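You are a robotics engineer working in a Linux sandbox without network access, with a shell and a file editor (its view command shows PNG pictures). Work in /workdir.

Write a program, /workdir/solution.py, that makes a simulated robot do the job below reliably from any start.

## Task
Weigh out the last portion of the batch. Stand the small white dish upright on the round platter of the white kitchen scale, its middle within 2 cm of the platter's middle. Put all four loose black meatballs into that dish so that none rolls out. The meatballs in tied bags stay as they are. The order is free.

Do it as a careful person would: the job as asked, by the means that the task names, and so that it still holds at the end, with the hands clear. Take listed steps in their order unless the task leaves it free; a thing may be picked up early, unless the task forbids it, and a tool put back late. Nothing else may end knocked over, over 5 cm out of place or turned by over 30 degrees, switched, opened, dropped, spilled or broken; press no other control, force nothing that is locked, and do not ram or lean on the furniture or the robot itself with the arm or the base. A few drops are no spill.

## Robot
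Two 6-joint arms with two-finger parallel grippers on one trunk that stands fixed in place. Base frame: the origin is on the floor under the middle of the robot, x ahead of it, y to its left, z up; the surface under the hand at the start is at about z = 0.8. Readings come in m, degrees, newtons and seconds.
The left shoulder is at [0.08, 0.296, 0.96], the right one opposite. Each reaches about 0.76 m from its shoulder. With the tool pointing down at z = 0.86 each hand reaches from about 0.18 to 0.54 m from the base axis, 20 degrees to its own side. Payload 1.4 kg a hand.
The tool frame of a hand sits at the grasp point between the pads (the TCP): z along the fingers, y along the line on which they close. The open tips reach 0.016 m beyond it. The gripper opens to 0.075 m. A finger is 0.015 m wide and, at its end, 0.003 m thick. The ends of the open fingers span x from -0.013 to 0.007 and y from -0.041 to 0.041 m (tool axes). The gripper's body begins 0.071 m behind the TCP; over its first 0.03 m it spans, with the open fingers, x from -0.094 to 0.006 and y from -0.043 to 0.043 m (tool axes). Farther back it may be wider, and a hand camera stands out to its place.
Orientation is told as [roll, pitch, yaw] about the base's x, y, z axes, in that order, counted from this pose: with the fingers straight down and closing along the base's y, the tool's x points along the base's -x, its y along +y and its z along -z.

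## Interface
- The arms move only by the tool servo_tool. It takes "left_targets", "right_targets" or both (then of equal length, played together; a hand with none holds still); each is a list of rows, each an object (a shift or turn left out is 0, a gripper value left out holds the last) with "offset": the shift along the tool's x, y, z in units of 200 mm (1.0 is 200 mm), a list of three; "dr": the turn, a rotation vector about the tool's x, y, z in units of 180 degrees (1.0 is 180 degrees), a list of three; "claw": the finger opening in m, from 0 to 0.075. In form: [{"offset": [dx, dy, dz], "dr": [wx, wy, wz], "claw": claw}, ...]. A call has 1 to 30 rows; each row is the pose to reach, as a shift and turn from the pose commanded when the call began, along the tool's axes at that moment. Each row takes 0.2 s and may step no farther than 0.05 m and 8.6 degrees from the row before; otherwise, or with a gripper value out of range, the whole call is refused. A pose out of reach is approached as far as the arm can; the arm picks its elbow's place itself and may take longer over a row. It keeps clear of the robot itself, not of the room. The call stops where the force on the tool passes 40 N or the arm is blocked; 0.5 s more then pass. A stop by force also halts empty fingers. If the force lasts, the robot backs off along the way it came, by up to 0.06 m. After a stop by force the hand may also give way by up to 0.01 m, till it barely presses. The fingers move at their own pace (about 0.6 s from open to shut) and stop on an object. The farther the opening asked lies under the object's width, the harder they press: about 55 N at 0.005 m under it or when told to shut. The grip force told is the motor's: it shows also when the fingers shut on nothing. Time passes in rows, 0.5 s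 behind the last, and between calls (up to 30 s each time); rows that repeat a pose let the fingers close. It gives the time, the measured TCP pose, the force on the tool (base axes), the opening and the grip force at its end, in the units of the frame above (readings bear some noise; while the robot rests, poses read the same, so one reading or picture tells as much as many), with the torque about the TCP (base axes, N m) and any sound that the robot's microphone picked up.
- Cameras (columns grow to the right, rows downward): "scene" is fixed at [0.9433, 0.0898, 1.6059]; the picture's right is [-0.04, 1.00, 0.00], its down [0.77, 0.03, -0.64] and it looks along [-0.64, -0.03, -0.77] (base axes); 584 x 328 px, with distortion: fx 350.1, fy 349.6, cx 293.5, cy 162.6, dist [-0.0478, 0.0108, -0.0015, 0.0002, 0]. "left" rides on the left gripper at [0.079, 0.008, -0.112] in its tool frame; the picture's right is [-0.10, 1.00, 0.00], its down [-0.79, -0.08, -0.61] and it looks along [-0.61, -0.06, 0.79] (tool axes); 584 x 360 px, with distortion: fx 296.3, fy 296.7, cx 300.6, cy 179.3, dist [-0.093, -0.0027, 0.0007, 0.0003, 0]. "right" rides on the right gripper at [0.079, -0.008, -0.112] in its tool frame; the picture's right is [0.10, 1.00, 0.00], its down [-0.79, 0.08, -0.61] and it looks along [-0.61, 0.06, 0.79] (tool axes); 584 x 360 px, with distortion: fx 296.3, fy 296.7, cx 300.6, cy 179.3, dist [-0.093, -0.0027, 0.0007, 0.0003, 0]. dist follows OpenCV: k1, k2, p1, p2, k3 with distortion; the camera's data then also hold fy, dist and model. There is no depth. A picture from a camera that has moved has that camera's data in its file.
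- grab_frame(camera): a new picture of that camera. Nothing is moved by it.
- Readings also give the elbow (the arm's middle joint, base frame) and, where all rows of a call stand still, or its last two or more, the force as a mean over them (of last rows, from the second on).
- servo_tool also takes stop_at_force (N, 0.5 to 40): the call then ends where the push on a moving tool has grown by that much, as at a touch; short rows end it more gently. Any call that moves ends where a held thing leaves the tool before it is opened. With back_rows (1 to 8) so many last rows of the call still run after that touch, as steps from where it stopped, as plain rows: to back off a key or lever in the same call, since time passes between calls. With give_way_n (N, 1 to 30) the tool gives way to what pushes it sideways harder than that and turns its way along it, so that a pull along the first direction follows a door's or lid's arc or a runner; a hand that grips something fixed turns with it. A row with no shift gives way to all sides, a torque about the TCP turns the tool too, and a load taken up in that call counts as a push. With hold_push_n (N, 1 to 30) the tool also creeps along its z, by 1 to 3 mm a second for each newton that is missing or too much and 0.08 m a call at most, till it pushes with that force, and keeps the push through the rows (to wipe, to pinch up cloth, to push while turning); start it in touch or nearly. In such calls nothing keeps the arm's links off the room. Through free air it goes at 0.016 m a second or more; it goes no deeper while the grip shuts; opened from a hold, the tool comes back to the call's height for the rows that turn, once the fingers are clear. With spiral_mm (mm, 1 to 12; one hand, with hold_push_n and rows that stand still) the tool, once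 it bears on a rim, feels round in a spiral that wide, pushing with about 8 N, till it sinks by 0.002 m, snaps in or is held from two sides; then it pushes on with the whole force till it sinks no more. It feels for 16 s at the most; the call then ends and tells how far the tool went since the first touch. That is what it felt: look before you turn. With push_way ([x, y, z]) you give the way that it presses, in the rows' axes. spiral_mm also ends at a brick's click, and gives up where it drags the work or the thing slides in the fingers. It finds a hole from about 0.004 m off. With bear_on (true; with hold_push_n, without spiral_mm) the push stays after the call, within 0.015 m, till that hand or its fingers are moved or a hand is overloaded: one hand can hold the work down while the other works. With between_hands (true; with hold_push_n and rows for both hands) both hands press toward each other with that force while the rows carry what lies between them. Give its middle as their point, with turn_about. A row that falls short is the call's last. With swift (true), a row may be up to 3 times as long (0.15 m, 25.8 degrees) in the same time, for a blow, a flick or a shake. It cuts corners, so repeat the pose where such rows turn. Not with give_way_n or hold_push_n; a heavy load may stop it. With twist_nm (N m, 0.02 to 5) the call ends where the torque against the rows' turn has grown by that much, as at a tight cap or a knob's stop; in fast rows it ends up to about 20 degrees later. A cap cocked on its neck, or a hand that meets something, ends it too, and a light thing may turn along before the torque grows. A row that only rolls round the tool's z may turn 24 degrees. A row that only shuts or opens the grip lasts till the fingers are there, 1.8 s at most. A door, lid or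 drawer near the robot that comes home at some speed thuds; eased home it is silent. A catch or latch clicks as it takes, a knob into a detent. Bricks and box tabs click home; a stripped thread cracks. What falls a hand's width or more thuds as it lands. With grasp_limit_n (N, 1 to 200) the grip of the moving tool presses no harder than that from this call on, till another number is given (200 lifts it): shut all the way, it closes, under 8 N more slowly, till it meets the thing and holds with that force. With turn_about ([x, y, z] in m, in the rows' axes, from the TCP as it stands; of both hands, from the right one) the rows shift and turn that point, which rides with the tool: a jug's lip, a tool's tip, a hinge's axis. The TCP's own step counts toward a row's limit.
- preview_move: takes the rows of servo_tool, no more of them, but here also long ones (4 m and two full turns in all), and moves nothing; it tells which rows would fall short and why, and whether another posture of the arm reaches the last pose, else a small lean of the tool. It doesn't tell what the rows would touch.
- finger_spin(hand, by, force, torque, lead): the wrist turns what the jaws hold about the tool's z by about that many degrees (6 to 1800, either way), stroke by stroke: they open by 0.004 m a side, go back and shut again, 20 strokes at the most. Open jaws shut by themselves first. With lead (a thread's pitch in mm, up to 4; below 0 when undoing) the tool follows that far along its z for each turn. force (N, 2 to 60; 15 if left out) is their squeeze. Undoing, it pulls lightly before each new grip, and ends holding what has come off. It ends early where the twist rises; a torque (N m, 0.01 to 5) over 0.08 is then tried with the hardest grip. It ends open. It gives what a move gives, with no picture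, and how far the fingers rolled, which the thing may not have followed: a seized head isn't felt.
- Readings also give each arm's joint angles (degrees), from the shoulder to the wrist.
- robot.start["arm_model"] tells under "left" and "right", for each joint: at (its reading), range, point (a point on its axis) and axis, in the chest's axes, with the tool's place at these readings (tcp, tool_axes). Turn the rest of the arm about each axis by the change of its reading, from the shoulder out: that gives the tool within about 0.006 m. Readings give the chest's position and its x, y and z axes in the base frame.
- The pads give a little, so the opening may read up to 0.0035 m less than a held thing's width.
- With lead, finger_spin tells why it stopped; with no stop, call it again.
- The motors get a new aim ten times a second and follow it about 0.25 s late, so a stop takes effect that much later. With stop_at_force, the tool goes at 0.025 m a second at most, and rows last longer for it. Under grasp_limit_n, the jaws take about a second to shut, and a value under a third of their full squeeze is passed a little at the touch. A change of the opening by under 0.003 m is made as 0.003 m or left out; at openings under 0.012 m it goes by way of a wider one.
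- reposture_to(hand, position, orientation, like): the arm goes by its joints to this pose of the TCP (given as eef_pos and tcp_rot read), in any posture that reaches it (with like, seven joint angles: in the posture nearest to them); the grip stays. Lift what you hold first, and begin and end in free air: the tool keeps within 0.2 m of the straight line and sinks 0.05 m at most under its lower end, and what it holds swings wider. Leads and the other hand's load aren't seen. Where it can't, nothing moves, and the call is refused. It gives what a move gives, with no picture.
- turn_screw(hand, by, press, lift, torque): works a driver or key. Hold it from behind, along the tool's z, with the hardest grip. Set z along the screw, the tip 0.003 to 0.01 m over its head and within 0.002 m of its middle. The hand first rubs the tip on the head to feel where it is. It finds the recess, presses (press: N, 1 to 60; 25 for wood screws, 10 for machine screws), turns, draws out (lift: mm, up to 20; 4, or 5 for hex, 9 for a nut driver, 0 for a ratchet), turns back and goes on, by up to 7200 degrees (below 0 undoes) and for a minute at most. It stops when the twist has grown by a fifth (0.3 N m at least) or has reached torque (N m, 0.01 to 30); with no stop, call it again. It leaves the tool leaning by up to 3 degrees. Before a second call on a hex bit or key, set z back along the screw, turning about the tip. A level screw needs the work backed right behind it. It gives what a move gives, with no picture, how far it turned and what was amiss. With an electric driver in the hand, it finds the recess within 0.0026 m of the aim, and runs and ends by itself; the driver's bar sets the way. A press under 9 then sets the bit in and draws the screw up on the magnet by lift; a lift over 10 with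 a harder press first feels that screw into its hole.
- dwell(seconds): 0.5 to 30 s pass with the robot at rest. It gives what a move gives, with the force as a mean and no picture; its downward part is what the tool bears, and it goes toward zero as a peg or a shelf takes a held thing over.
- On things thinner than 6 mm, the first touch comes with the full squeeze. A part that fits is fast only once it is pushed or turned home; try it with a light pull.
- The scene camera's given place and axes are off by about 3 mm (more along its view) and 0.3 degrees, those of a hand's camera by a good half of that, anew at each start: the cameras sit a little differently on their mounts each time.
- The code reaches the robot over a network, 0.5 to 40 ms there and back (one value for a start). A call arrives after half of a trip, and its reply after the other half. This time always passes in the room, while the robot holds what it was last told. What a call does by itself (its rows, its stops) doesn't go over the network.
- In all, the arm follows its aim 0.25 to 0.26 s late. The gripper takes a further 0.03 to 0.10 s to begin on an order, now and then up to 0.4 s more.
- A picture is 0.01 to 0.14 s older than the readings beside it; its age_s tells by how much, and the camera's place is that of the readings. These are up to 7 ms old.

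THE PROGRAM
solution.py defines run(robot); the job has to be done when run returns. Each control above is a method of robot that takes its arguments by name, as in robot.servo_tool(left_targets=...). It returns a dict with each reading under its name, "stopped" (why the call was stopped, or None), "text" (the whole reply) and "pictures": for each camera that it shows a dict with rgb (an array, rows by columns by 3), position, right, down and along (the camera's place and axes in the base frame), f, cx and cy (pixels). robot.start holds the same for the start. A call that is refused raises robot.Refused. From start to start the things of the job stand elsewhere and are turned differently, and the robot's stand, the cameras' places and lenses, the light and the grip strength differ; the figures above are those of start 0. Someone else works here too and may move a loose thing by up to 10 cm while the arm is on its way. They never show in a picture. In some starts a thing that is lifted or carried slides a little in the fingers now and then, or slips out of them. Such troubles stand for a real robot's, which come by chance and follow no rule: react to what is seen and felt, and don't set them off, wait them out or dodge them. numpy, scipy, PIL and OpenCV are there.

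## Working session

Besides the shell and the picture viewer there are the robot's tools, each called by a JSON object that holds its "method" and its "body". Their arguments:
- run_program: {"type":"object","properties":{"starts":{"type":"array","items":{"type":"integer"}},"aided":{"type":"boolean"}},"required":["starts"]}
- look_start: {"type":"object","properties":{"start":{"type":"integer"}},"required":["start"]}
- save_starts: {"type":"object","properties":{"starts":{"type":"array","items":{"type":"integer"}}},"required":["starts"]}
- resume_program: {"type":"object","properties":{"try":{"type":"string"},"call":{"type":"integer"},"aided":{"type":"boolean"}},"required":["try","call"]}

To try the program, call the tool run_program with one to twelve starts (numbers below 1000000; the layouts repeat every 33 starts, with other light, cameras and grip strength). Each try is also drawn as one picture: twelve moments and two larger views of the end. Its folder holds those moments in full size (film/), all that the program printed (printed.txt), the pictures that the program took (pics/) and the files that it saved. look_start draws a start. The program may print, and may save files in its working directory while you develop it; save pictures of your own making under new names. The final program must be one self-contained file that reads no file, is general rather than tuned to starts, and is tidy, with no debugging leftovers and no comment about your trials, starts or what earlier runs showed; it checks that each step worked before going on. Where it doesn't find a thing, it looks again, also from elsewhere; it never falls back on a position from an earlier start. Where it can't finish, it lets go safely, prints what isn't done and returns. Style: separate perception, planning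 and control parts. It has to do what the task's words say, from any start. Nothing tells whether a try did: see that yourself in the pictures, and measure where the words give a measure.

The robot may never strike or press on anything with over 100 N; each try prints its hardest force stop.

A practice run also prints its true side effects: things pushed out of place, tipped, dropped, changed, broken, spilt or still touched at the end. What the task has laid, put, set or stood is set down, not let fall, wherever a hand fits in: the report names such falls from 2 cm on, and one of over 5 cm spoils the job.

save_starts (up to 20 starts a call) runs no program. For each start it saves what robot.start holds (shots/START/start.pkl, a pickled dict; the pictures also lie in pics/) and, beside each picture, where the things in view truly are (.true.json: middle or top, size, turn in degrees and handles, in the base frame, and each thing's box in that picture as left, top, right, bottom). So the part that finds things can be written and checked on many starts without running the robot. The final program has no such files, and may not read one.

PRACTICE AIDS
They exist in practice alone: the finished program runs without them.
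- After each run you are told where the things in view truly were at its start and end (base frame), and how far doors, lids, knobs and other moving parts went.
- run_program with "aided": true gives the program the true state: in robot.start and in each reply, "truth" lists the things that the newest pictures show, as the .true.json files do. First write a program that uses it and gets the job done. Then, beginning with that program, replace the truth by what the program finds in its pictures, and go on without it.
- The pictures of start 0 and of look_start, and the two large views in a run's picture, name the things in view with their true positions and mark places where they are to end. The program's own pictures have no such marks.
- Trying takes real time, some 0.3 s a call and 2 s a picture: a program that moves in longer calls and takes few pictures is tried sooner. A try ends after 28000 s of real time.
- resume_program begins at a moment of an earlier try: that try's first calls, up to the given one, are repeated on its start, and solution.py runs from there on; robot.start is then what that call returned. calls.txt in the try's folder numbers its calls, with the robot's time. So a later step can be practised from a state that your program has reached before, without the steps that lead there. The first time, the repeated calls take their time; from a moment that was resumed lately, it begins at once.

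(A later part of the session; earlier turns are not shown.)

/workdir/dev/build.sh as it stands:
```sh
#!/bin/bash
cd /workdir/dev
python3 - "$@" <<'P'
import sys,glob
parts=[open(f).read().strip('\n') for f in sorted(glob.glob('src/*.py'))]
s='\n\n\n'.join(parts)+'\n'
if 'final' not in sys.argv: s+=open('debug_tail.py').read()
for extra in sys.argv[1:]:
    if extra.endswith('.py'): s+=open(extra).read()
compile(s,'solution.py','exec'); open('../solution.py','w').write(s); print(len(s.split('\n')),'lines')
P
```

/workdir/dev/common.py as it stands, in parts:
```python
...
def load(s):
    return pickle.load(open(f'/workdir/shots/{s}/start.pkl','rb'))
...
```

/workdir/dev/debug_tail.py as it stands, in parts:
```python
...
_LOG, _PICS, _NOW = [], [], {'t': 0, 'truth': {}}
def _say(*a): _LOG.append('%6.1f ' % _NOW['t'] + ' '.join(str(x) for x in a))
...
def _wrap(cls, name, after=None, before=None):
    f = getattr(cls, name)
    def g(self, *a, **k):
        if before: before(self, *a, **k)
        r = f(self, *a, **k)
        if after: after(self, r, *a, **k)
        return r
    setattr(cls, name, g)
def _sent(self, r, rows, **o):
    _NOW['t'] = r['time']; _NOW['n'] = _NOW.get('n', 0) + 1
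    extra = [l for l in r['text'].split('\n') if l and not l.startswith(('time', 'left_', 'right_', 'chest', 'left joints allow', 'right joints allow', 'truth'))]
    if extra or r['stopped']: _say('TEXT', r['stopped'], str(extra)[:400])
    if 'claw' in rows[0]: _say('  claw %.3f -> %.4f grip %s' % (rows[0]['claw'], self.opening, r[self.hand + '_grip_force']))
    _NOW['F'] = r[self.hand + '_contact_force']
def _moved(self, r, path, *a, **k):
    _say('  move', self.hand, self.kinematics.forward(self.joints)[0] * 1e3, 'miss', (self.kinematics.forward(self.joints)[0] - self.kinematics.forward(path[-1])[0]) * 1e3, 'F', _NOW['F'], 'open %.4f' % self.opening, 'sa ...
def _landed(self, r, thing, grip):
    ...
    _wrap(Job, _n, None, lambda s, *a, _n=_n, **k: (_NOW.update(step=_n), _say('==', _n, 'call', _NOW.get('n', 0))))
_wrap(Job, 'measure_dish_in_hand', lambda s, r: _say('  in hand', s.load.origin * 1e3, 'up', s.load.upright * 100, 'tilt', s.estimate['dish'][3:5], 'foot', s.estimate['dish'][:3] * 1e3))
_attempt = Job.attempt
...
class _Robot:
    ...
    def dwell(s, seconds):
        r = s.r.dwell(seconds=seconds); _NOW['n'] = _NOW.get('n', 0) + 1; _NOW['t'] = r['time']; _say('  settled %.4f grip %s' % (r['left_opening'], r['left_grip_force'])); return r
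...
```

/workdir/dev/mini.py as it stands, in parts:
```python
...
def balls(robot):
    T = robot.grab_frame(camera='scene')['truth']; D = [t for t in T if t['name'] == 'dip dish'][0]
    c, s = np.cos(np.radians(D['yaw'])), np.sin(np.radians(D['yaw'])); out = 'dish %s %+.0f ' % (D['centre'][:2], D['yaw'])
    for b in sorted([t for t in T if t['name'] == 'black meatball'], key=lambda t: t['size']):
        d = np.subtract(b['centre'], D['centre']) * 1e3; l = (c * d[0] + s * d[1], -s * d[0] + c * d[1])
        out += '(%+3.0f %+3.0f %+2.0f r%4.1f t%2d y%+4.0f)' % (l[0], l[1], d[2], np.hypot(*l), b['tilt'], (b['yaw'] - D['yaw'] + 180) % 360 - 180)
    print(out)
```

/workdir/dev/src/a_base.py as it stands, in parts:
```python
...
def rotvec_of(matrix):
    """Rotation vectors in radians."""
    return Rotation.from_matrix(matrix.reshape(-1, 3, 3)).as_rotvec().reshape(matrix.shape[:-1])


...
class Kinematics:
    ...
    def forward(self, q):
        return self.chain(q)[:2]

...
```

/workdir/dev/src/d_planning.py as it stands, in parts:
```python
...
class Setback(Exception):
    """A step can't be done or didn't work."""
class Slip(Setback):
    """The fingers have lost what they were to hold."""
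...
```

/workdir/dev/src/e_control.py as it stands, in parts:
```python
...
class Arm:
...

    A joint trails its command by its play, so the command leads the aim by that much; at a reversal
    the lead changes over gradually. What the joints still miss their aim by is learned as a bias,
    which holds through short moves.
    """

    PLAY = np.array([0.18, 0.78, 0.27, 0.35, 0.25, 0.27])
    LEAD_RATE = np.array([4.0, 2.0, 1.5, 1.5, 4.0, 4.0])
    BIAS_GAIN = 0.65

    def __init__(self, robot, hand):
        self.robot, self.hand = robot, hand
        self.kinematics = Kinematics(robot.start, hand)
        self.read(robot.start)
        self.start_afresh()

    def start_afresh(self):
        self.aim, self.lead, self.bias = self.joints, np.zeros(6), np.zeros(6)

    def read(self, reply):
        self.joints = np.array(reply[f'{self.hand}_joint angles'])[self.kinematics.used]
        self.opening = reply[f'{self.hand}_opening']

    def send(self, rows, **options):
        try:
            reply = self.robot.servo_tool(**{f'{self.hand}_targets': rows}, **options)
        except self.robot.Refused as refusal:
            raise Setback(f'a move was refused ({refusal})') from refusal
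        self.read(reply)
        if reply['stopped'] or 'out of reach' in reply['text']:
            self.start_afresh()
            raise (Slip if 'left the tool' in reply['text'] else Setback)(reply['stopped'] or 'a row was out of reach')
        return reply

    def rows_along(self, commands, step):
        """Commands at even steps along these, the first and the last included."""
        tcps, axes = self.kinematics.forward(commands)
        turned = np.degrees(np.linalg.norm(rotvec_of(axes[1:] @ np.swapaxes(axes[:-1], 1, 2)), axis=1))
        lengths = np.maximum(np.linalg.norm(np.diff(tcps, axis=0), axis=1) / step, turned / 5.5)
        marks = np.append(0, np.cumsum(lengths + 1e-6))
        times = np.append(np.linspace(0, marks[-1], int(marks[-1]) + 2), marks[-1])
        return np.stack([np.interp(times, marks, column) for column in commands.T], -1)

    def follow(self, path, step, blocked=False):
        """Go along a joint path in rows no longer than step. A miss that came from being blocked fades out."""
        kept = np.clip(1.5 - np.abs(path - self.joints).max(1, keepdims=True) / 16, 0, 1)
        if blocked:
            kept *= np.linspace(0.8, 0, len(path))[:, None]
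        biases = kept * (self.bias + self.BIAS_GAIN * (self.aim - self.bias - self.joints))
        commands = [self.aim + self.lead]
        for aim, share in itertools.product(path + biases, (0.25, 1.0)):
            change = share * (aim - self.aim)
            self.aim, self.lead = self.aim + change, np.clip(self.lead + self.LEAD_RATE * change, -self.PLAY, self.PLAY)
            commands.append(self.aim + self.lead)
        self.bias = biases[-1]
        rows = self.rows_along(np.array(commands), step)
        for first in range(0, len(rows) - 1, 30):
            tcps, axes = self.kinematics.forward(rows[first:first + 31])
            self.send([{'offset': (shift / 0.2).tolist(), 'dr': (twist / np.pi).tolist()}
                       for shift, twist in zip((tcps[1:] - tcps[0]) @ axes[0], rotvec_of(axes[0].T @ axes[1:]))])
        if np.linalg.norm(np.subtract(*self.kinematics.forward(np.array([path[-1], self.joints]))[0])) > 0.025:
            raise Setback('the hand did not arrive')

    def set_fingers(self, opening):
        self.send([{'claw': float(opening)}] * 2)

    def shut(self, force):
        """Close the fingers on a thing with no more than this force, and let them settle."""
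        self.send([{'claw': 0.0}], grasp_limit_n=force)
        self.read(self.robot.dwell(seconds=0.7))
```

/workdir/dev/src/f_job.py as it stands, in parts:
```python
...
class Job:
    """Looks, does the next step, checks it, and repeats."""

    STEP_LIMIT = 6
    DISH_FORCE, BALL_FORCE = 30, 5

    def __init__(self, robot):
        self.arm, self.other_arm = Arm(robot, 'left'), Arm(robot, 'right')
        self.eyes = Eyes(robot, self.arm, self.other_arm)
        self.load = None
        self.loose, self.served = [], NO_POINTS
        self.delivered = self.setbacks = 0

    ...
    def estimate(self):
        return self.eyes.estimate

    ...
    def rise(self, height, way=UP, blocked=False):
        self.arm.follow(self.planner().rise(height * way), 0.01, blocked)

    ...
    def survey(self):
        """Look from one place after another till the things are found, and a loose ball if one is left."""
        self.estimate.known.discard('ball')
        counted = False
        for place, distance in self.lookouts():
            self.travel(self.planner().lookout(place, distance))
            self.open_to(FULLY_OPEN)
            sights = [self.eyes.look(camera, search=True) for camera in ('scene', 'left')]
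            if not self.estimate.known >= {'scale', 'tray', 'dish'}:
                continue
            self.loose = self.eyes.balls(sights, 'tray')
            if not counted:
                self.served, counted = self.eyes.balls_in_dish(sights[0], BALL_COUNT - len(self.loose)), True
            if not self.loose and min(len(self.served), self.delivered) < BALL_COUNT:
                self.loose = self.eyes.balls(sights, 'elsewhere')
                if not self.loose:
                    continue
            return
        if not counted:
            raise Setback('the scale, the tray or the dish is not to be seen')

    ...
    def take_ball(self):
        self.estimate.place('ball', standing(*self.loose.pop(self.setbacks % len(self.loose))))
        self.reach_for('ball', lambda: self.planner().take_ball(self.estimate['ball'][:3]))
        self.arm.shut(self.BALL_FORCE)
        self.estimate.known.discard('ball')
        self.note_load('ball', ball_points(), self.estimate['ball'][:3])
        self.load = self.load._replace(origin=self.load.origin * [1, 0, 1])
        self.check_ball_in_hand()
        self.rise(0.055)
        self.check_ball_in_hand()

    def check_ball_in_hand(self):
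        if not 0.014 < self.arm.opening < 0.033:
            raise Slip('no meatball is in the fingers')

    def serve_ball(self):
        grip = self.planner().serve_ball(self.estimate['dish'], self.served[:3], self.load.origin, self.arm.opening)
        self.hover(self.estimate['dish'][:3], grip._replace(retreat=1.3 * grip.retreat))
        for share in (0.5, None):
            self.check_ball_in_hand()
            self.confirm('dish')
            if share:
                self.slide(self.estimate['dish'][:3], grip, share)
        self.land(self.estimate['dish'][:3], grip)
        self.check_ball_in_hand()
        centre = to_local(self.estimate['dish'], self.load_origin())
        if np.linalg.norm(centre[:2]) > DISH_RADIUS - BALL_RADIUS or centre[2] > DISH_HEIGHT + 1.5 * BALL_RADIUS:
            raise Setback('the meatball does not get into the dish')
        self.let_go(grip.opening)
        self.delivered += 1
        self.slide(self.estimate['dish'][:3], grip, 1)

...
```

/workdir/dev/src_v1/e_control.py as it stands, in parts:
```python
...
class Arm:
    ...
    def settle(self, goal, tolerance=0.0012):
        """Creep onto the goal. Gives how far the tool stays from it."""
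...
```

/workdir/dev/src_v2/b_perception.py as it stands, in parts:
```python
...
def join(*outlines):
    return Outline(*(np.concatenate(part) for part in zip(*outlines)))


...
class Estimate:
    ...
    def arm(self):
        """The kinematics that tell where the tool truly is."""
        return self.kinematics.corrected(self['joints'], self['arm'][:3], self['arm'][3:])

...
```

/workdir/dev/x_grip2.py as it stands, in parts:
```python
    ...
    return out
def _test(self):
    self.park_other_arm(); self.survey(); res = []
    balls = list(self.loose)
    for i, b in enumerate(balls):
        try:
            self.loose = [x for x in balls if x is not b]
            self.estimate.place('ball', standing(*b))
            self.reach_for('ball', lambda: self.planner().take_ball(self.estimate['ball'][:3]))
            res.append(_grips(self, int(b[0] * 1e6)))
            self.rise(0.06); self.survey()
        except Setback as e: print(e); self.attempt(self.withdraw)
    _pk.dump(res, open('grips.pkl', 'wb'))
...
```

```bash
cd /workdir/dev && python3 - <<'P'
import glob,pickle,numpy as np,collections
for s in (23,5,14,17):
    G=pickle.load(open(f'/workdir/runs/054_start{s}/grips.pkl','rb'))
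    T=[t for g in G for t in g]
    print(s,'b dt',sorted(collections.Counter(round(t[3][3]-t[2][3],1) for t in T).items()),'b step',sorted(collections.Counter(round(2*(t[2][0]-t[3][0]))/2 for t in T).items()), 'frac', np.round([(t[3][3]-t[2][3]) for t in T[:4]],3))
    if s==23:
        for g in G[:2]:
            for w,st,a,b,c in g: print('   w %.1f'%w,' | '.join('%.1f/%.1f%s'%(x[0],x[1],'!'*x[2]) for x in (a,b,c)),'dt %.2f %.2f'%(b[3]-a[3],c[3]-b[3]))
            print()
P
```

```text
23 b dt [(0.7, 20), (0.8, 12), (1.2, 35), (1.3, 35)] b step [(3.0, 102)] frac [0.7 1.2 0.8 1.3]
   w 0.0 34.0/0.1 | 31.0/0.0 | 28.0/0.2 dt 0.70 1.20
   w 0.0 33.0/0.0 | 30.0/0.0 | 27.0/0.0 dt 1.20 0.80
   w 0.0 32.0/0.0 | 29.0/0.1 | 26.0/0.0 dt 0.80 0.70
   w 0.0 31.0/0.0 | 28.0/0.1 | 25.0/0.6 dt 1.30 1.20
   w 0.0 30.0/0.1 | 27.2/0.0 | 24.2/0.7 dt 1.20 0.80
   w 0.0 29.2/0.2 | 26.0/0.1 | 23.2/0.6 dt 1.30 1.20
   w 0.0 28.4/0.0 | 25.4/0.4 | 22.6/1.5 dt 0.70 1.00
   w 24.5 27.6/0.1 | 24.6/0.5 | 21.2/3.3 dt 1.30 0.90
   w 24.4 27.2/0.0 | 24.4/0.8 | 21.8/2.4! dt 0.80 1.00
   w 24.4 27.8/0.0 | 24.8/0.8 | 23.2/0.0 dt 0.80 1.20
   w 24.4 27.2/0.1 | 24.0/0.1 | 21.2/0.3 dt 0.70 1.30
   w 0.0 26.2/0.0 | 23.2/0.0 | 20.4/1.2 dt 1.20 1.30
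   w 22.0 25.2/0.2 | 22.4/0.2 | 19.6/1.3 dt 1.20 1.30
   w 21.7 25.6/0.2 | 22.4/0.1 | 19.8/1.5 dt 1.20 0.80
   w 21.7 25.8/0.1 | 22.8/0.1 | 19.8/0.8 dt 1.30 1.20
   w 21.5 24.8/0.1 | 21.8/0.0 | 19.2/1.1 dt 1.20 1.30
   w 21.3 25.2/0.1 | 22.2/0.1 | 19.6/0.8 dt 1.30 1.20
   w 21.1 24.4/0.1 | 21.6/0.1 | 18.8/1.8 dt 0.70 1.30
   w 20.9 24.8/0.1 | 21.8/0.0 | 19.2/1.0! dt 1.30 0.90
   w 20.9 24.0/0.1 | 21.2/0.4 | 18.6/1.9! dt 0.80 0.90
   w 20.8 23.6/0.0 | 20.6/0.7 | 18.8/0.0! dt 1.30 0.80
   w 20.8 24.8/0.0 | 21.8/0.0 | 18.8/0.2 dt 1.30 0.70
   w 0.0 23.8/0.0 | 20.8/0.0 | 17.8/0.6 dt 0.80 1.20
   w 0.0 22.8/0.0 | 19.8/0.1 | 17.2/0.7 dt 1.20 0.80

   w 0.0 34.0/0.0 | 31.0/0.0 | 28.0/0.1 dt 1.30 0.70
   w 0.0 33.0/0.0 | 30.0/0.0 | 27.0/0.1 dt 0.70 1.30
   w 0.0 32.0/0.0 | 29.0/0.0 | 26.0/0.1 dt 1.20 1.30
   w 0.0 31.0/0.0 | 28.0/0.1 | 25.2/0.4 dt 0.70 1.20
   w 0.0 30.0/0.1 | 27.2/0.0 | 24.2/0.7 dt 1.20 1.30
   w 0.0 29.2/0.0 | 26.4/0.0 | 23.6/0.9 dt 1.30 1.20
   w 0.0 28.4/0.0 | 25.6/0.3 | 22.8/2.2! dt 1.20 0.90
   w 25.2 28.8/0.0 | 25.8/0.1 | 22.4/1.9 dt 1.30 0.90
   w 24.9 28.4/0.0 | 25.4/0.2 | 22.8/2.2 dt 0.70 0.90
   w 25.2 28.8/0.4 | 25.8/0.1 | 23.2/1.8! dt 0.70 0.90
   w 25.2 28.0/0.0 | 25.2/0.0 | 22.6/1.7 dt 1.20 0.90
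   w 25.2 28.6/0.1 | 25.6/0.4 | 22.0/2.5 dt 1.20 1.00
   w 24.6 28.0/0.0 | 25.2/0.8 | 22.6/1.4! dt 1.30 0.90
   w 24.6 28.6/0.0 | 25.6/0.5 | 22.2/2.7 dt 1.20 1.00
   w 24.6 28.2/0.0 | 25.2/0.4 | 21.8/3.1 dt 1.30 0.90
   w 24.6 28.8/0.1 | 25.8/0.0 | 23.8/0.1 dt 0.70 1.50
   w 24.6 27.8/0.1 | 24.8/0.1 | 21.8/0.0 dt 1.20 0.80
   w 0.0 26.8/0.0 | 23.8/0.0 | 21.0/0.2 dt 1.30 1.20
   w 0.0 26.0/0.1 | 23.0/0.0 | 20.0/0.3 dt 1.20 0.80
   w 0.0 25.2/0.2 | 22.0/0.1 | 19.2/1.3 dt 1.30 0.70
   w 20.9 24.4/0.0 | 21.2/0.0 | 18.6/2.0 dt 1.30 1.20
   w 20.9 24.6/0.1 | 21.6/0.1 | 19.0/1.0 dt 1.20 0.80
   w 20.9 25.0/0.0 | 22.0/0.2 | 19.2/1.0 dt 0.80 0.70
   w 20.8 23.2/0.1 | 20.4/0.2 | 17.8/3.3! dt 0.70 0.90
   w 20.9 23.8/0.1 | 20.8/0.4 | 17.6/3.7 dt 1.20 0.90
   w 20.9 24.6/0.0 | 21.6/0.1 | 19.0/1.4 dt 1.20 1.30
   w 20.8 25.0/0.0 | 22.0/0.0 | 19.2/1.4 dt 1.30 1.20
   w 21.0 25.2/0.0 | 22.2/0.0 | 19.4/0.6 dt 1.20 0.80
   w 21.0 23.4/0.0 | 20.4/0.4 | 18.2/0.0 dt 1.30 1.40
   w 21.0 25.2/0.1 | 22.2/0.1 | 19.2/0.0 dt 0.70 1.30
   w 0.0 24.2/0.0 | 21.2/0.0 | 18.2/0.1 dt 1.30 0.70
   w 0.0 23.2/0.0 | 20.2/0.1 | 17.2/0.1 dt 1.30 1.20

5 b dt [(0.7, 135), (0.8, 30), (1.2, 205), (1.3, 150)] b step [(2.5, 2), (3.0, 518)] frac [0.7 0.7 0.8 1.3]
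14 b dt [(0.7, 78), (0.8, 101), (1.2, 153), (1.3, 188)] b step [(2.5, 6), (3.0, 514)] frac [1.3 0.8 1.3 1.2]
17 b dt [(0.7, 94), (0.8, 23), (1.2, 148), (1.3, 125)] b step [(3.0, 390)] frac [1.2 0.7 1.3 1.3]
```

```bash
cd /workdir/dev && python3 - <<'P'
s=open('x_grip2.py').read()
head='''_N, _BALLS = 30, 4
def _grips(self, seed):
    robot, out, rnd = self.arm.robot, [], np.random.default_rng(seed)
    def rd(r): return r['left_opening'] * 1e3, r['left_grip_force'], bool(r['stopped']), r['time']
    def go(c, **k): return rd(robot.servo_tool(left_targets=[{'claw': c / 1e3}], **k))
    def nudge(o): return rd(robot.servo_tool(left_targets=[{'claw': (o - 2.1) / 1e3, 'dr': [0, 0, 0.4 / 180]}, {'claw': (o - 1.25) / 1e3}]))
    def give(f): return 1.45 * max(f, 0.0) ** 0.65
    def trial(start, w):
        a = go(start + 3, grasp_limit_n=200); b = go(a[0] - 2.1); c = nudge(b[0])
        out.append((w, start, a, b, c)); return c[:2]
    clear, widths, o, low = 30.0, [], 0, 0
    while len(out) < _N and clear > 19:
        if not widths:
            o, f = trial(clear, 0); clear = min(o + 1.3, clear - 1)
            if f > 0.9: widths = [o + give(f)]
            continue
        w = np.median(widths[-5:])
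        o, f = trial(max(w + rnd.uniform(-0.3, 1.1), o + 0.6), w)
        if f > 0.5: widths.append(o + give(f)); low = 0
        else: low += 1
        if low > 1: widths, low, clear = [], 0, o + 1.8
    self.arm.start_afresh(); go(36)
    return out
'''
open('x_grip2.py','w').write(head+s[s.index('def _test'):].replace('enumerate(balls)','enumerate(balls[:_BALLS])'))
P
./build.sh x_grip2.py
```

```text
1446 lines
```

{"method": "run_program", "body": {"starts": [23], "aided": true}}

```text
start 23: the program ran to its end; ended at 316 s after 285 calls; force stops 0; side effects: meatball broken; meatball broken; meatball broken; meatball broken; picture: runs/055_start23/film.png
truly, at the start (base frame, m): dip dish middle [0.334, 0.161, 0.815], turned 60.0 degrees; scale platter middle [0.465, -0.08, 0.834], turned -90.0 degrees; black meatball middle [0.546, 0.17, 0.814], turned -14.0 degrees; black meatball middle [0.575, 0.115, 0.814], turned -173.0 degrees; black meatball middle [0.539, 0.229, 0.814], turned 145.0 degrees; black meatball middle [0.588, 0.226, 0.815], turned -56.0 degrees; light key middle [0.349, -0.136, 0.828], slid to -0.0 (shut 0.0, open 0.001); tare key middle [0.349, -0.114, 0.828], slid to -0.0 (shut 0.0, open 0.001); power key middle [0.349, -0.092, 0.828], slid to -0.0 (shut 0.0, open 0.001); kitchen scale middle [0.43, -0.08, 0.816], turned -90.0 degrees; tied meatball bag middle [0.662, -0.267, 0.839], turned -90.0 degrees; zip bag of flour middle [0.543, -0.53, 0.828], turned -76.0 degrees; zip bag of flour middle [0.551, -0.536, 0.82], turned -83.0 degrees; zip bag of flour middle [0.559, -0.542, 0.812], turned -93.0 degrees; pack of plastic bags middle [0.669, -0.413, 0.811], turned -92.0 degrees; zip bag of flour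 middle [0.567, -0.546, 0.804], turned -86.0 degrees
truly, at the end (base frame, m): dip dish middle [0.334, 0.161, 0.815], turned 60.0 degrees; scale platter middle [0.465, -0.08, 0.834], turned -90.0 degrees; black meatball middle [0.546, 0.172, 0.814], turned -17.0 degrees; black meatball middle [0.575, 0.116, 0.814], turned -165.0 degrees; black meatball middle [0.538, 0.23, 0.814], turned 152.0 degrees; black meatball middle [0.587, 0.228, 0.814], turned -54.0 degrees; power key middle [0.349, -0.092, 0.828], slid to -0.0 (shut 0.0, open 0.001); kitchen scale middle [0.43, -0.08, 0.816], turned -90.0 degrees; light key middle [0.349, -0.136, 0.828], slid to -0.0 (shut 0.0, open 0.001); tare key middle [0.349, -0.114, 0.828], slid to -0.0 (shut 0.0, open 0.001); zip bag of flour middle [0.543, -0.53, 0.828], turned -76.0 degrees; zip bag of flour middle [0.551, -0.536, 0.82], turned -83.0 degrees; steel tray middle [0.66, 0.18, 0.824], turned -93.0 degrees; zip bag of flour middle [0.559, -0.542, 0.812], turned -93.0 degrees; zip bag of flour middle [0.567, -0.546, 0.804], turned -86.0 degrees; pack of plastic bags middle [0.669, -0.413, 0.811], turned -92.0 degrees
truly, parts that move: light key slides from 0 (shut) to 1 (open) mm: -0 at the start, -0 to -0 on the way, -0 at the end; tare key slides from 0 (shut) to 1 (open) mm: -0 at the start, -0 to -0 on the way, -0 at the end; power key slides from 0 (shut) to 1 (open) mm: -0 at the start, -0 to -0 on the way, -0 at the end
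```

```bash
cd /workdir/dev && cat > t_grip7.py <<'P'
import glob,pickle,sys,numpy as np
for f in sorted(glob.glob(f'/workdir/runs/{sys.argv[1]}*/grips.pkl')):
    for g in pickle.load(open(f,'rb')):
        print(f.split('/')[-2][9:],' '.join('%.1f>%.1f/%.1f%s(%.1f)'%(b[0],b[0]-c[0]+c[1]/5.3,c[1],'!'*c[2],c[3]-b[3]) for w,st,a,b,c in g[:int(sys.argv[2])]))
P
python3 t_grip7.py 055 24
```

```text
23 30.0>3.0/0.2(0.9) 28.0>3.0/0.1(1.0) 26.0>3.0/1.1(1.0) 25.2>1.3/0.3(1.4) 26.0>3.0/0.0(1.0) 24.8>3.0/0.1(0.9) 22.8>2.9/0.7(0.9) 21.2>0.8/0.0(1.2) 20.6>0.2/0.1(1.1) 18.8>3.0/1.3(0.9)
23 30.0>3.0/0.1(0.9) 28.0>2.9/0.3(0.9) 26.0>1.4/0.0(1.5) 25.6>3.0/0.1(1.4) 23.6>3.0/0.8(1.0) 21.8>0.6/0.1(1.2) 21.2>1.5/0.6(0.9) 20.0>4.2/6.4(0.9)
23 30.0>2.9/0.5(0.9) 28.4>0.6/0.0(1.3) 27.8>2.8/13.9(1.5) 36.2>3.0/0.1(0.9) 36.0>2.8/0.1(1.0) 35.2>0.0/0.1(1.5) 35.2>0.0/0.0(1.5) 32.0>3.0/0.8(1.0) 30.0>3.0/1.0(0.9) 29.2>1.6/0.0(1.4) 29.6>3.0/0.0(1.0) 28.6>0.2/0.0(1.4) 28.4>3.0/0.1(1.0) 26.4>3.0/0.9(1.0) 24.6>1.8/0.1(1.5) 23.8>3.0/0.2(1.0) 21.8>2.9/1.8(0.9) 22.0>3.0/1.3(0.9) 22.0>2.9/1.6(1.0) 21.2>3.0/2.1(0.9) 21.6>1.6/0.1(1.4) 22.0>3.0/0.8(1.0) 21.2>3.2/0.8(0.9) 21.2>2.9/0.4(0.9)
23 29.6>3.0/0.1(1.0) 27.6>2.9/0.6(0.9) 25.8>2.8/1.0(0.9) 26.0>3.0/1.2(1.0) 25.4>1.6/0.0(1.4) 24.8>2.9/0.7(1.0) 25.0>3.1/0.3(0.9) 25.2>0.0/0.1(1.5) 27.2>0.0/0.1(1.5) 27.2>0.0/0.1(1.5) 24.2>3.1/0.3(0.9) 22.4>0.9/0.3(1.6) 21.6>2.1/1.7(2.0) 22.8>3.1/1.4(0.9) 22.0>0.4/0.0(1.5) 22.4>3.0/2.0(0.9) 21.8>4.3/3.8(1.0) 23.2>3.0/1.0(0.9) 21.6>4.0/4.1(1.0) 21.4>0.2/0.2(1.5) 22.0>0.2/0.1(1.5) 23.4>3.0/1.1(0.9) 22.6>3.0/1.0(1.0) 22.0>0.6/1.0(1.5)
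```

```bash
cd /workdir/dev && python3 - <<'P'
s=open('x_grip2.py').read()
a=s.index('    def nudge'); b=s.index('    def give')
s=s[:a]+"    def nudge(o): return go(o - 2.55)\n"+s[b:]
open('x_grip2.py','w').write(s)
P
./build.sh x_grip2.py
```

```text
1446 lines
```

{"method": "run_program", "body": {"starts": [23], "aided": true}}

```text
start 23: the program ran to its end; ended at 379 s after 358 calls; force stops 0; side effects: meatball broken; meatball broken; meatball broken; picture: runs/056_start23/film.png
truly, at the start (base frame, m): dip dish middle [0.334, 0.161, 0.815], turned 60.0 degrees; scale platter middle [0.465, -0.08, 0.834], turned -90.0 degrees; black meatball middle [0.546, 0.17, 0.814], turned -14.0 degrees; black meatball middle [0.575, 0.115, 0.814], turned -173.0 degrees; black meatball middle [0.539, 0.229, 0.814], turned 145.0 degrees; black meatball middle [0.588, 0.226, 0.815], turned -56.0 degrees; light key middle [0.349, -0.136, 0.828], slid to -0.0 (shut 0.0, open 0.001); tare key middle [0.349, -0.114, 0.828], slid to -0.0 (shut 0.0, open 0.001); power key middle [0.349, -0.092, 0.828], slid to -0.0 (shut 0.0, open 0.001); kitchen scale middle [0.43, -0.08, 0.816], turned -90.0 degrees; tied meatball bag middle [0.662, -0.267, 0.839], turned -90.0 degrees; zip bag of flour middle [0.543, -0.53, 0.828], turned -76.0 degrees; zip bag of flour middle [0.551, -0.536, 0.82], turned -83.0 degrees; zip bag of flour middle [0.559, -0.542, 0.812], turned -93.0 degrees; pack of plastic bags middle [0.669, -0.413, 0.811], turned -92.0 degrees; zip bag of flour middle [0.567, -0.546, 0.804], turned -86.0 degrees
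truly, at the end (base frame, m): dip dish middle [0.334, 0.161, 0.815], turned 60.0 degrees; scale platter middle [0.465, -0.08, 0.834], turned -90.0 degrees; black meatball middle [0.548, 0.169, 0.814], turned -17.0 degrees; black meatball middle [0.575, 0.114, 0.814], turned -169.0 degrees; black meatball middle [0.537, 0.23, 0.814], turned 153.0 degrees; black meatball middle [0.589, 0.225, 0.814], turned -56.0 degrees; power key middle [0.349, -0.092, 0.828], slid to -0.0 (shut 0.0, open 0.001); kitchen scale middle [0.43, -0.08, 0.816], turned -90.0 degrees; light key middle [0.349, -0.136, 0.828], slid to -0.0 (shut 0.0, open 0.001); tare key middle [0.349, -0.114, 0.828], slid to -0.0 (shut 0.0, open 0.001); zip bag of flour middle [0.543, -0.53, 0.828], turned -76.0 degrees; zip bag of flour middle [0.551, -0.536, 0.82], turned -83.0 degrees; steel tray middle [0.659, 0.18, 0.824], turned -93.0 degrees; zip bag of flour middle [0.559, -0.542, 0.812], turned -93.0 degrees; zip bag of flour middle [0.567, -0.546, 0.804], turned -86.0 degrees; pack of plastic bags middle [0.669, -0.413, 0.811], turned -92.0 degrees
truly, parts that move: light key slides from 0 (shut) to 1 (open) mm: -0 at the start, -0 to -0 on the way, -0 at the end; tare key slides from 0 (shut) to 1 (open) mm: -0 at the start, -0 to -0 on the way, -0 at the end; power key slides from 0 (shut) to 1 (open) mm: -0 at the start, -0 to -0 on the way, -0 at the end
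```

```bash
cd /workdir/dev && python3 t_grip7.py 056 22
```

```text
23 30.0>3.0/0.0(0.7) 28.0>2.8/0.1(1.3) 26.0>3.0/1.1!(1.0) 24.4>4.1/3.6!(0.9) 24.0>2.8/0.1(1.5) 25.2>3.2/0.1(1.2) 24.0>2.8/0.1(0.8) 22.0>3.0/0.9(0.7) 20.2>3.8/3.0!(1.0)
23 30.0>3.0/0.1(1.3) 28.0>2.9/0.3(0.7) 26.0>3.8/2.0(1.2) 25.6>4.1/2.5(0.8) 26.0>2.8/1.2!(0.9) 25.4>4.1/2.7(1.1) 26.0>3.7/1.7(1.2) 25.6>4.1/2.6(1.0) 24.4>4.0/4.1(0.9) 25.2>4.2/3.1(0.9) 25.8>4.0/1.9(0.8) 25.2>3.9/2.9(0.9) 25.8>3.8/2.1!(0.9) 25.4>3.9/2.5(0.9) 26.0>3.1/1.7(1.2) 25.2>4.0/3.0(1.0) 25.8>2.8/1.3!(1.0) 25.2>4.0/3.0(0.9) 25.8>3.8/2.2(1.0) 25.4>4.1/2.5(0.7) 26.0>3.0/1.3!(0.9) 25.2>4.0/3.0(0.8)
23 29.8>3.0/1.2!(1.4) 29.0>3.9/2.6(0.9) 29.6>3.0/1.3(1.3) 28.8>4.1/2.4(0.7) 28.4>4.1/2.9(0.9) 28.8>3.8/2.1(1.0) 28.4>4.1/2.4!(0.8) 29.0>3.4/1.9(1.2) 29.2>4.0/2.0(1.0) 27.6>3.8/3.1(1.0) 28.4>4.2/3.2(0.9) 28.0>3.9/2.6!(0.9) 28.8>4.1/2.6(0.9) 28.2>4.0/3.0!(0.9) 27.8>4.0/3.1(0.9) 28.6>4.1/2.4(0.9) 28.0>5.0/4.0(0.8) 27.2>2.8/0.0(1.4) 28.4>3.0/0.0(1.3) 27.4>3.0/0.1(1.2) 25.4>3.1/0.5(1.3) 23.6>3.2/1.9!(0.9)
23 29.6>3.2/0.0(0.7) 27.6>3.1/0.3(1.3) 25.6>4.1/2.6!(0.9) 25.2>4.1/2.7!(0.9) 24.8>4.0/3.0(0.9) 24.4>4.9/4.7!(0.8) 25.6>4.1/2.7(0.9) 24.0>3.9/3.6!(0.9) 24.8>3.7/2.7!(0.9) 25.6>4.1/2.4(0.7) 25.0>3.8/2.2!(0.9) 24.6>4.0/3.4!(0.9) 25.2>2.6/5.3!(0.7) 25.2>3.9/2.4!(0.9) 25.8>3.1/1.8!(0.9) 25.2>2.4/0.1!(0.8) 24.8>3.0/0.0(1.2) 23.8>3.0/0.0(1.3) 21.8>2.9/1.7!(0.9) 22.0>3.0/0.9!(1.0) 20.4>2.8/1.9!(0.9) 21.0>3.0/1.9!(1.5)
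```

```bash
cd /workdir/dev && cp -r src src_bak_056 && python3 - <<'P'
s=open('src/e_control.py').read()
s=s.replace("""        self.opening = reply[f'{self.hand}_opening']
""","""        self.opening, self.squeeze = reply[f'{self.hand}_opening'], reply[f'{self.hand}_grip_force']
""")
a=s.index("    def send("); b=s.index("    def rows_along")
s=s[:a]+'''    def send(self, rows, **options):
        try:
            reply = self.robot.servo_tool(**{f'{self.hand}_targets': rows}, **options)
        except self.robot.Refused as refusal:
            raise Setback(f'a move was refused ({refusal})') from refusal
        self.read(reply)
        return reply

    def move(self, commands):
        """Go through these commands, of which the first is the present one."""
        tcps, axes = self.kinematics.forward(commands)
        reply = self.send([{'offset': (shift / 0.2).tolist(), 'dr': (twist / np.pi).tolist()}
                           for shift, twist in zip((tcps[1:] - tcps[0]) @ axes[0], rotvec_of(axes[0].T @ axes[1:]))])
        if reply['stopped'] or 'out of reach' in reply['text']:
            self.start_afresh()
            raise (Slip if 'left the tool' in reply['text'] else Setback)(reply['stopped'] or 'a row was out of reach')

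'''+s[b:]
a=s.index("        for first in range(0, len(rows) - 1, 30):"); b=s.index("        if np.linalg.norm(np.subtract(")
s=s[:a]+'''        try:
            for first in range(0, len(rows) - 1, 30):
                self.move(rows[first:first + 31])
        except Slip:
            if not self.grips():
                raise
            self.follow(path[np.abs(path - self.joints).max(1).argmin():], step)
'''+s[b:]
a=s.index("    def set_fingers")
s=s[:a]+'''    def set_fingers(self, opening):
        self.send([{'claw': float(opening)}], grasp_limit_n=self.NO_LIMIT)

    def shut(self, force):
        """Close the fingers on a hard thing with no more than this force, and let them settle."""
        self.send([{'claw': 0.0}], grasp_limit_n=force)
        self.read(self.robot.dwell(seconds=0.7))

    def mean_squeeze(self, count):
        readings = [self.squeeze]
        while len(readings) < count:
            self.read(self.robot.dwell(seconds=0.5))
            readings.append(self.squeeze)
        return np.mean(readings)

    def grips(self):
        """Whether the fingers press on something."""
        return self.squeeze > 2 * self.TOUCH or self.mean_squeeze(3) > self.TOUCH

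    def pinch(self, widest, narrowest):
        """Take a soft thing of about such a width lightly, and tell whether it was there.

        The fingers overshoot if they close any farther once they touch. So every try is their one
        least step from just clear of the thing, and a try that comes out too loose is begun anew.
        """
        wide = widest + self.LEAST_STEP
        while wide > narrowest + self.LEAST_STEP:
            self.set_fingers(wide)
            for _ in range(2):
                self.set_fingers(self.opening - 0.85 * self.LEAST_STEP)
            squeeze = self.mean_squeeze(3 if self.squeeze > self.TOUCH / 2 else 1)
            if squeeze > self.PINCH:
                return True
            wide = min(self.opening + (0.005 if squeeze > self.TOUCH else 0.004), wide - 0.0006)
        return False
'''
s=s.replace("""    BIAS_GAIN = 0.65
""","""    BIAS_GAIN = 0.65
    LEAST_STEP = 0.003
    TOUCH, PINCH, NO_LIMIT = 0.35, 0.95, 200
""")
open('src/e_control.py','w').write(s)

s=open('src/f_job.py').read()
s=s.replace("STEP_LIMIT = 6","STEP_LIMIT = 8").replace("DISH_FORCE, BALL_FORCE = 30, 5","DISH_FORCE = 30")
s=s.replace("""        self.arm.shut(self.BALL_FORCE)
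        self.estimate.known.discard('ball')
""","""        self.estimate.known.discard('ball')
        if not self.arm.pinch(0.031, 0.021):
            raise Setback('no meatball is between the fingers')
""")
s=s.replace("""        self.check_ball_in_hand()
        self.rise(0.055)""","""        self.rise(0.055)""")
s=s.replace("""        if not 0.014 < self.arm.opening < 0.033:
            raise Slip('no meatball is in the fingers')""","""        if not self.arm.grips():
            raise Slip('the meatball has slipped out of the fingers')""")
s=s.replace("self.load.origin, self.arm.opening)","self.load.origin, self.arm.opening + 0.001)")
open('src/f_job.py','w').write(s)

s=open('debug_tail.py').read()
s=s.replace("'open %.4f' % self.opening,","'open %.4f sq %.1f' % (self.opening, self.squeeze),")
s=s.replace("if extra or r['stopped']: _say(","if (extra or r['stopped']) and 'claw' not in rows[0]: _say(")
s=s.replace("_wrap(Job, 'measure_dish_in_hand'","_wrap(Arm, 'pinch', lambda s, r, *a: _say('  PINCHED', r, '%.4f' % s.opening, 'dq', s.joints - _NOW['q0']), lambda s, *a: _NOW.update(q0=s.joints))\n_wrap(Job, 'measure_dish_in_hand'")
open('debug_tail.py','w').write(s)
P
./build.sh; grep -n -B6 -A2 "not where" ../runs/054_start17/dbg.txt | cut -c1-200 | head -20; grep -n "MISSED" ../runs/054_start17/dbg.txt | cut -c1-200
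```

```text
1450 lines
34: 406.8 LOOK #7 left arm [ 0.7 -2.1 -2. ] 0.5deg  b0.27 t0.49 / t0.47 MISSED {'ball'}
```

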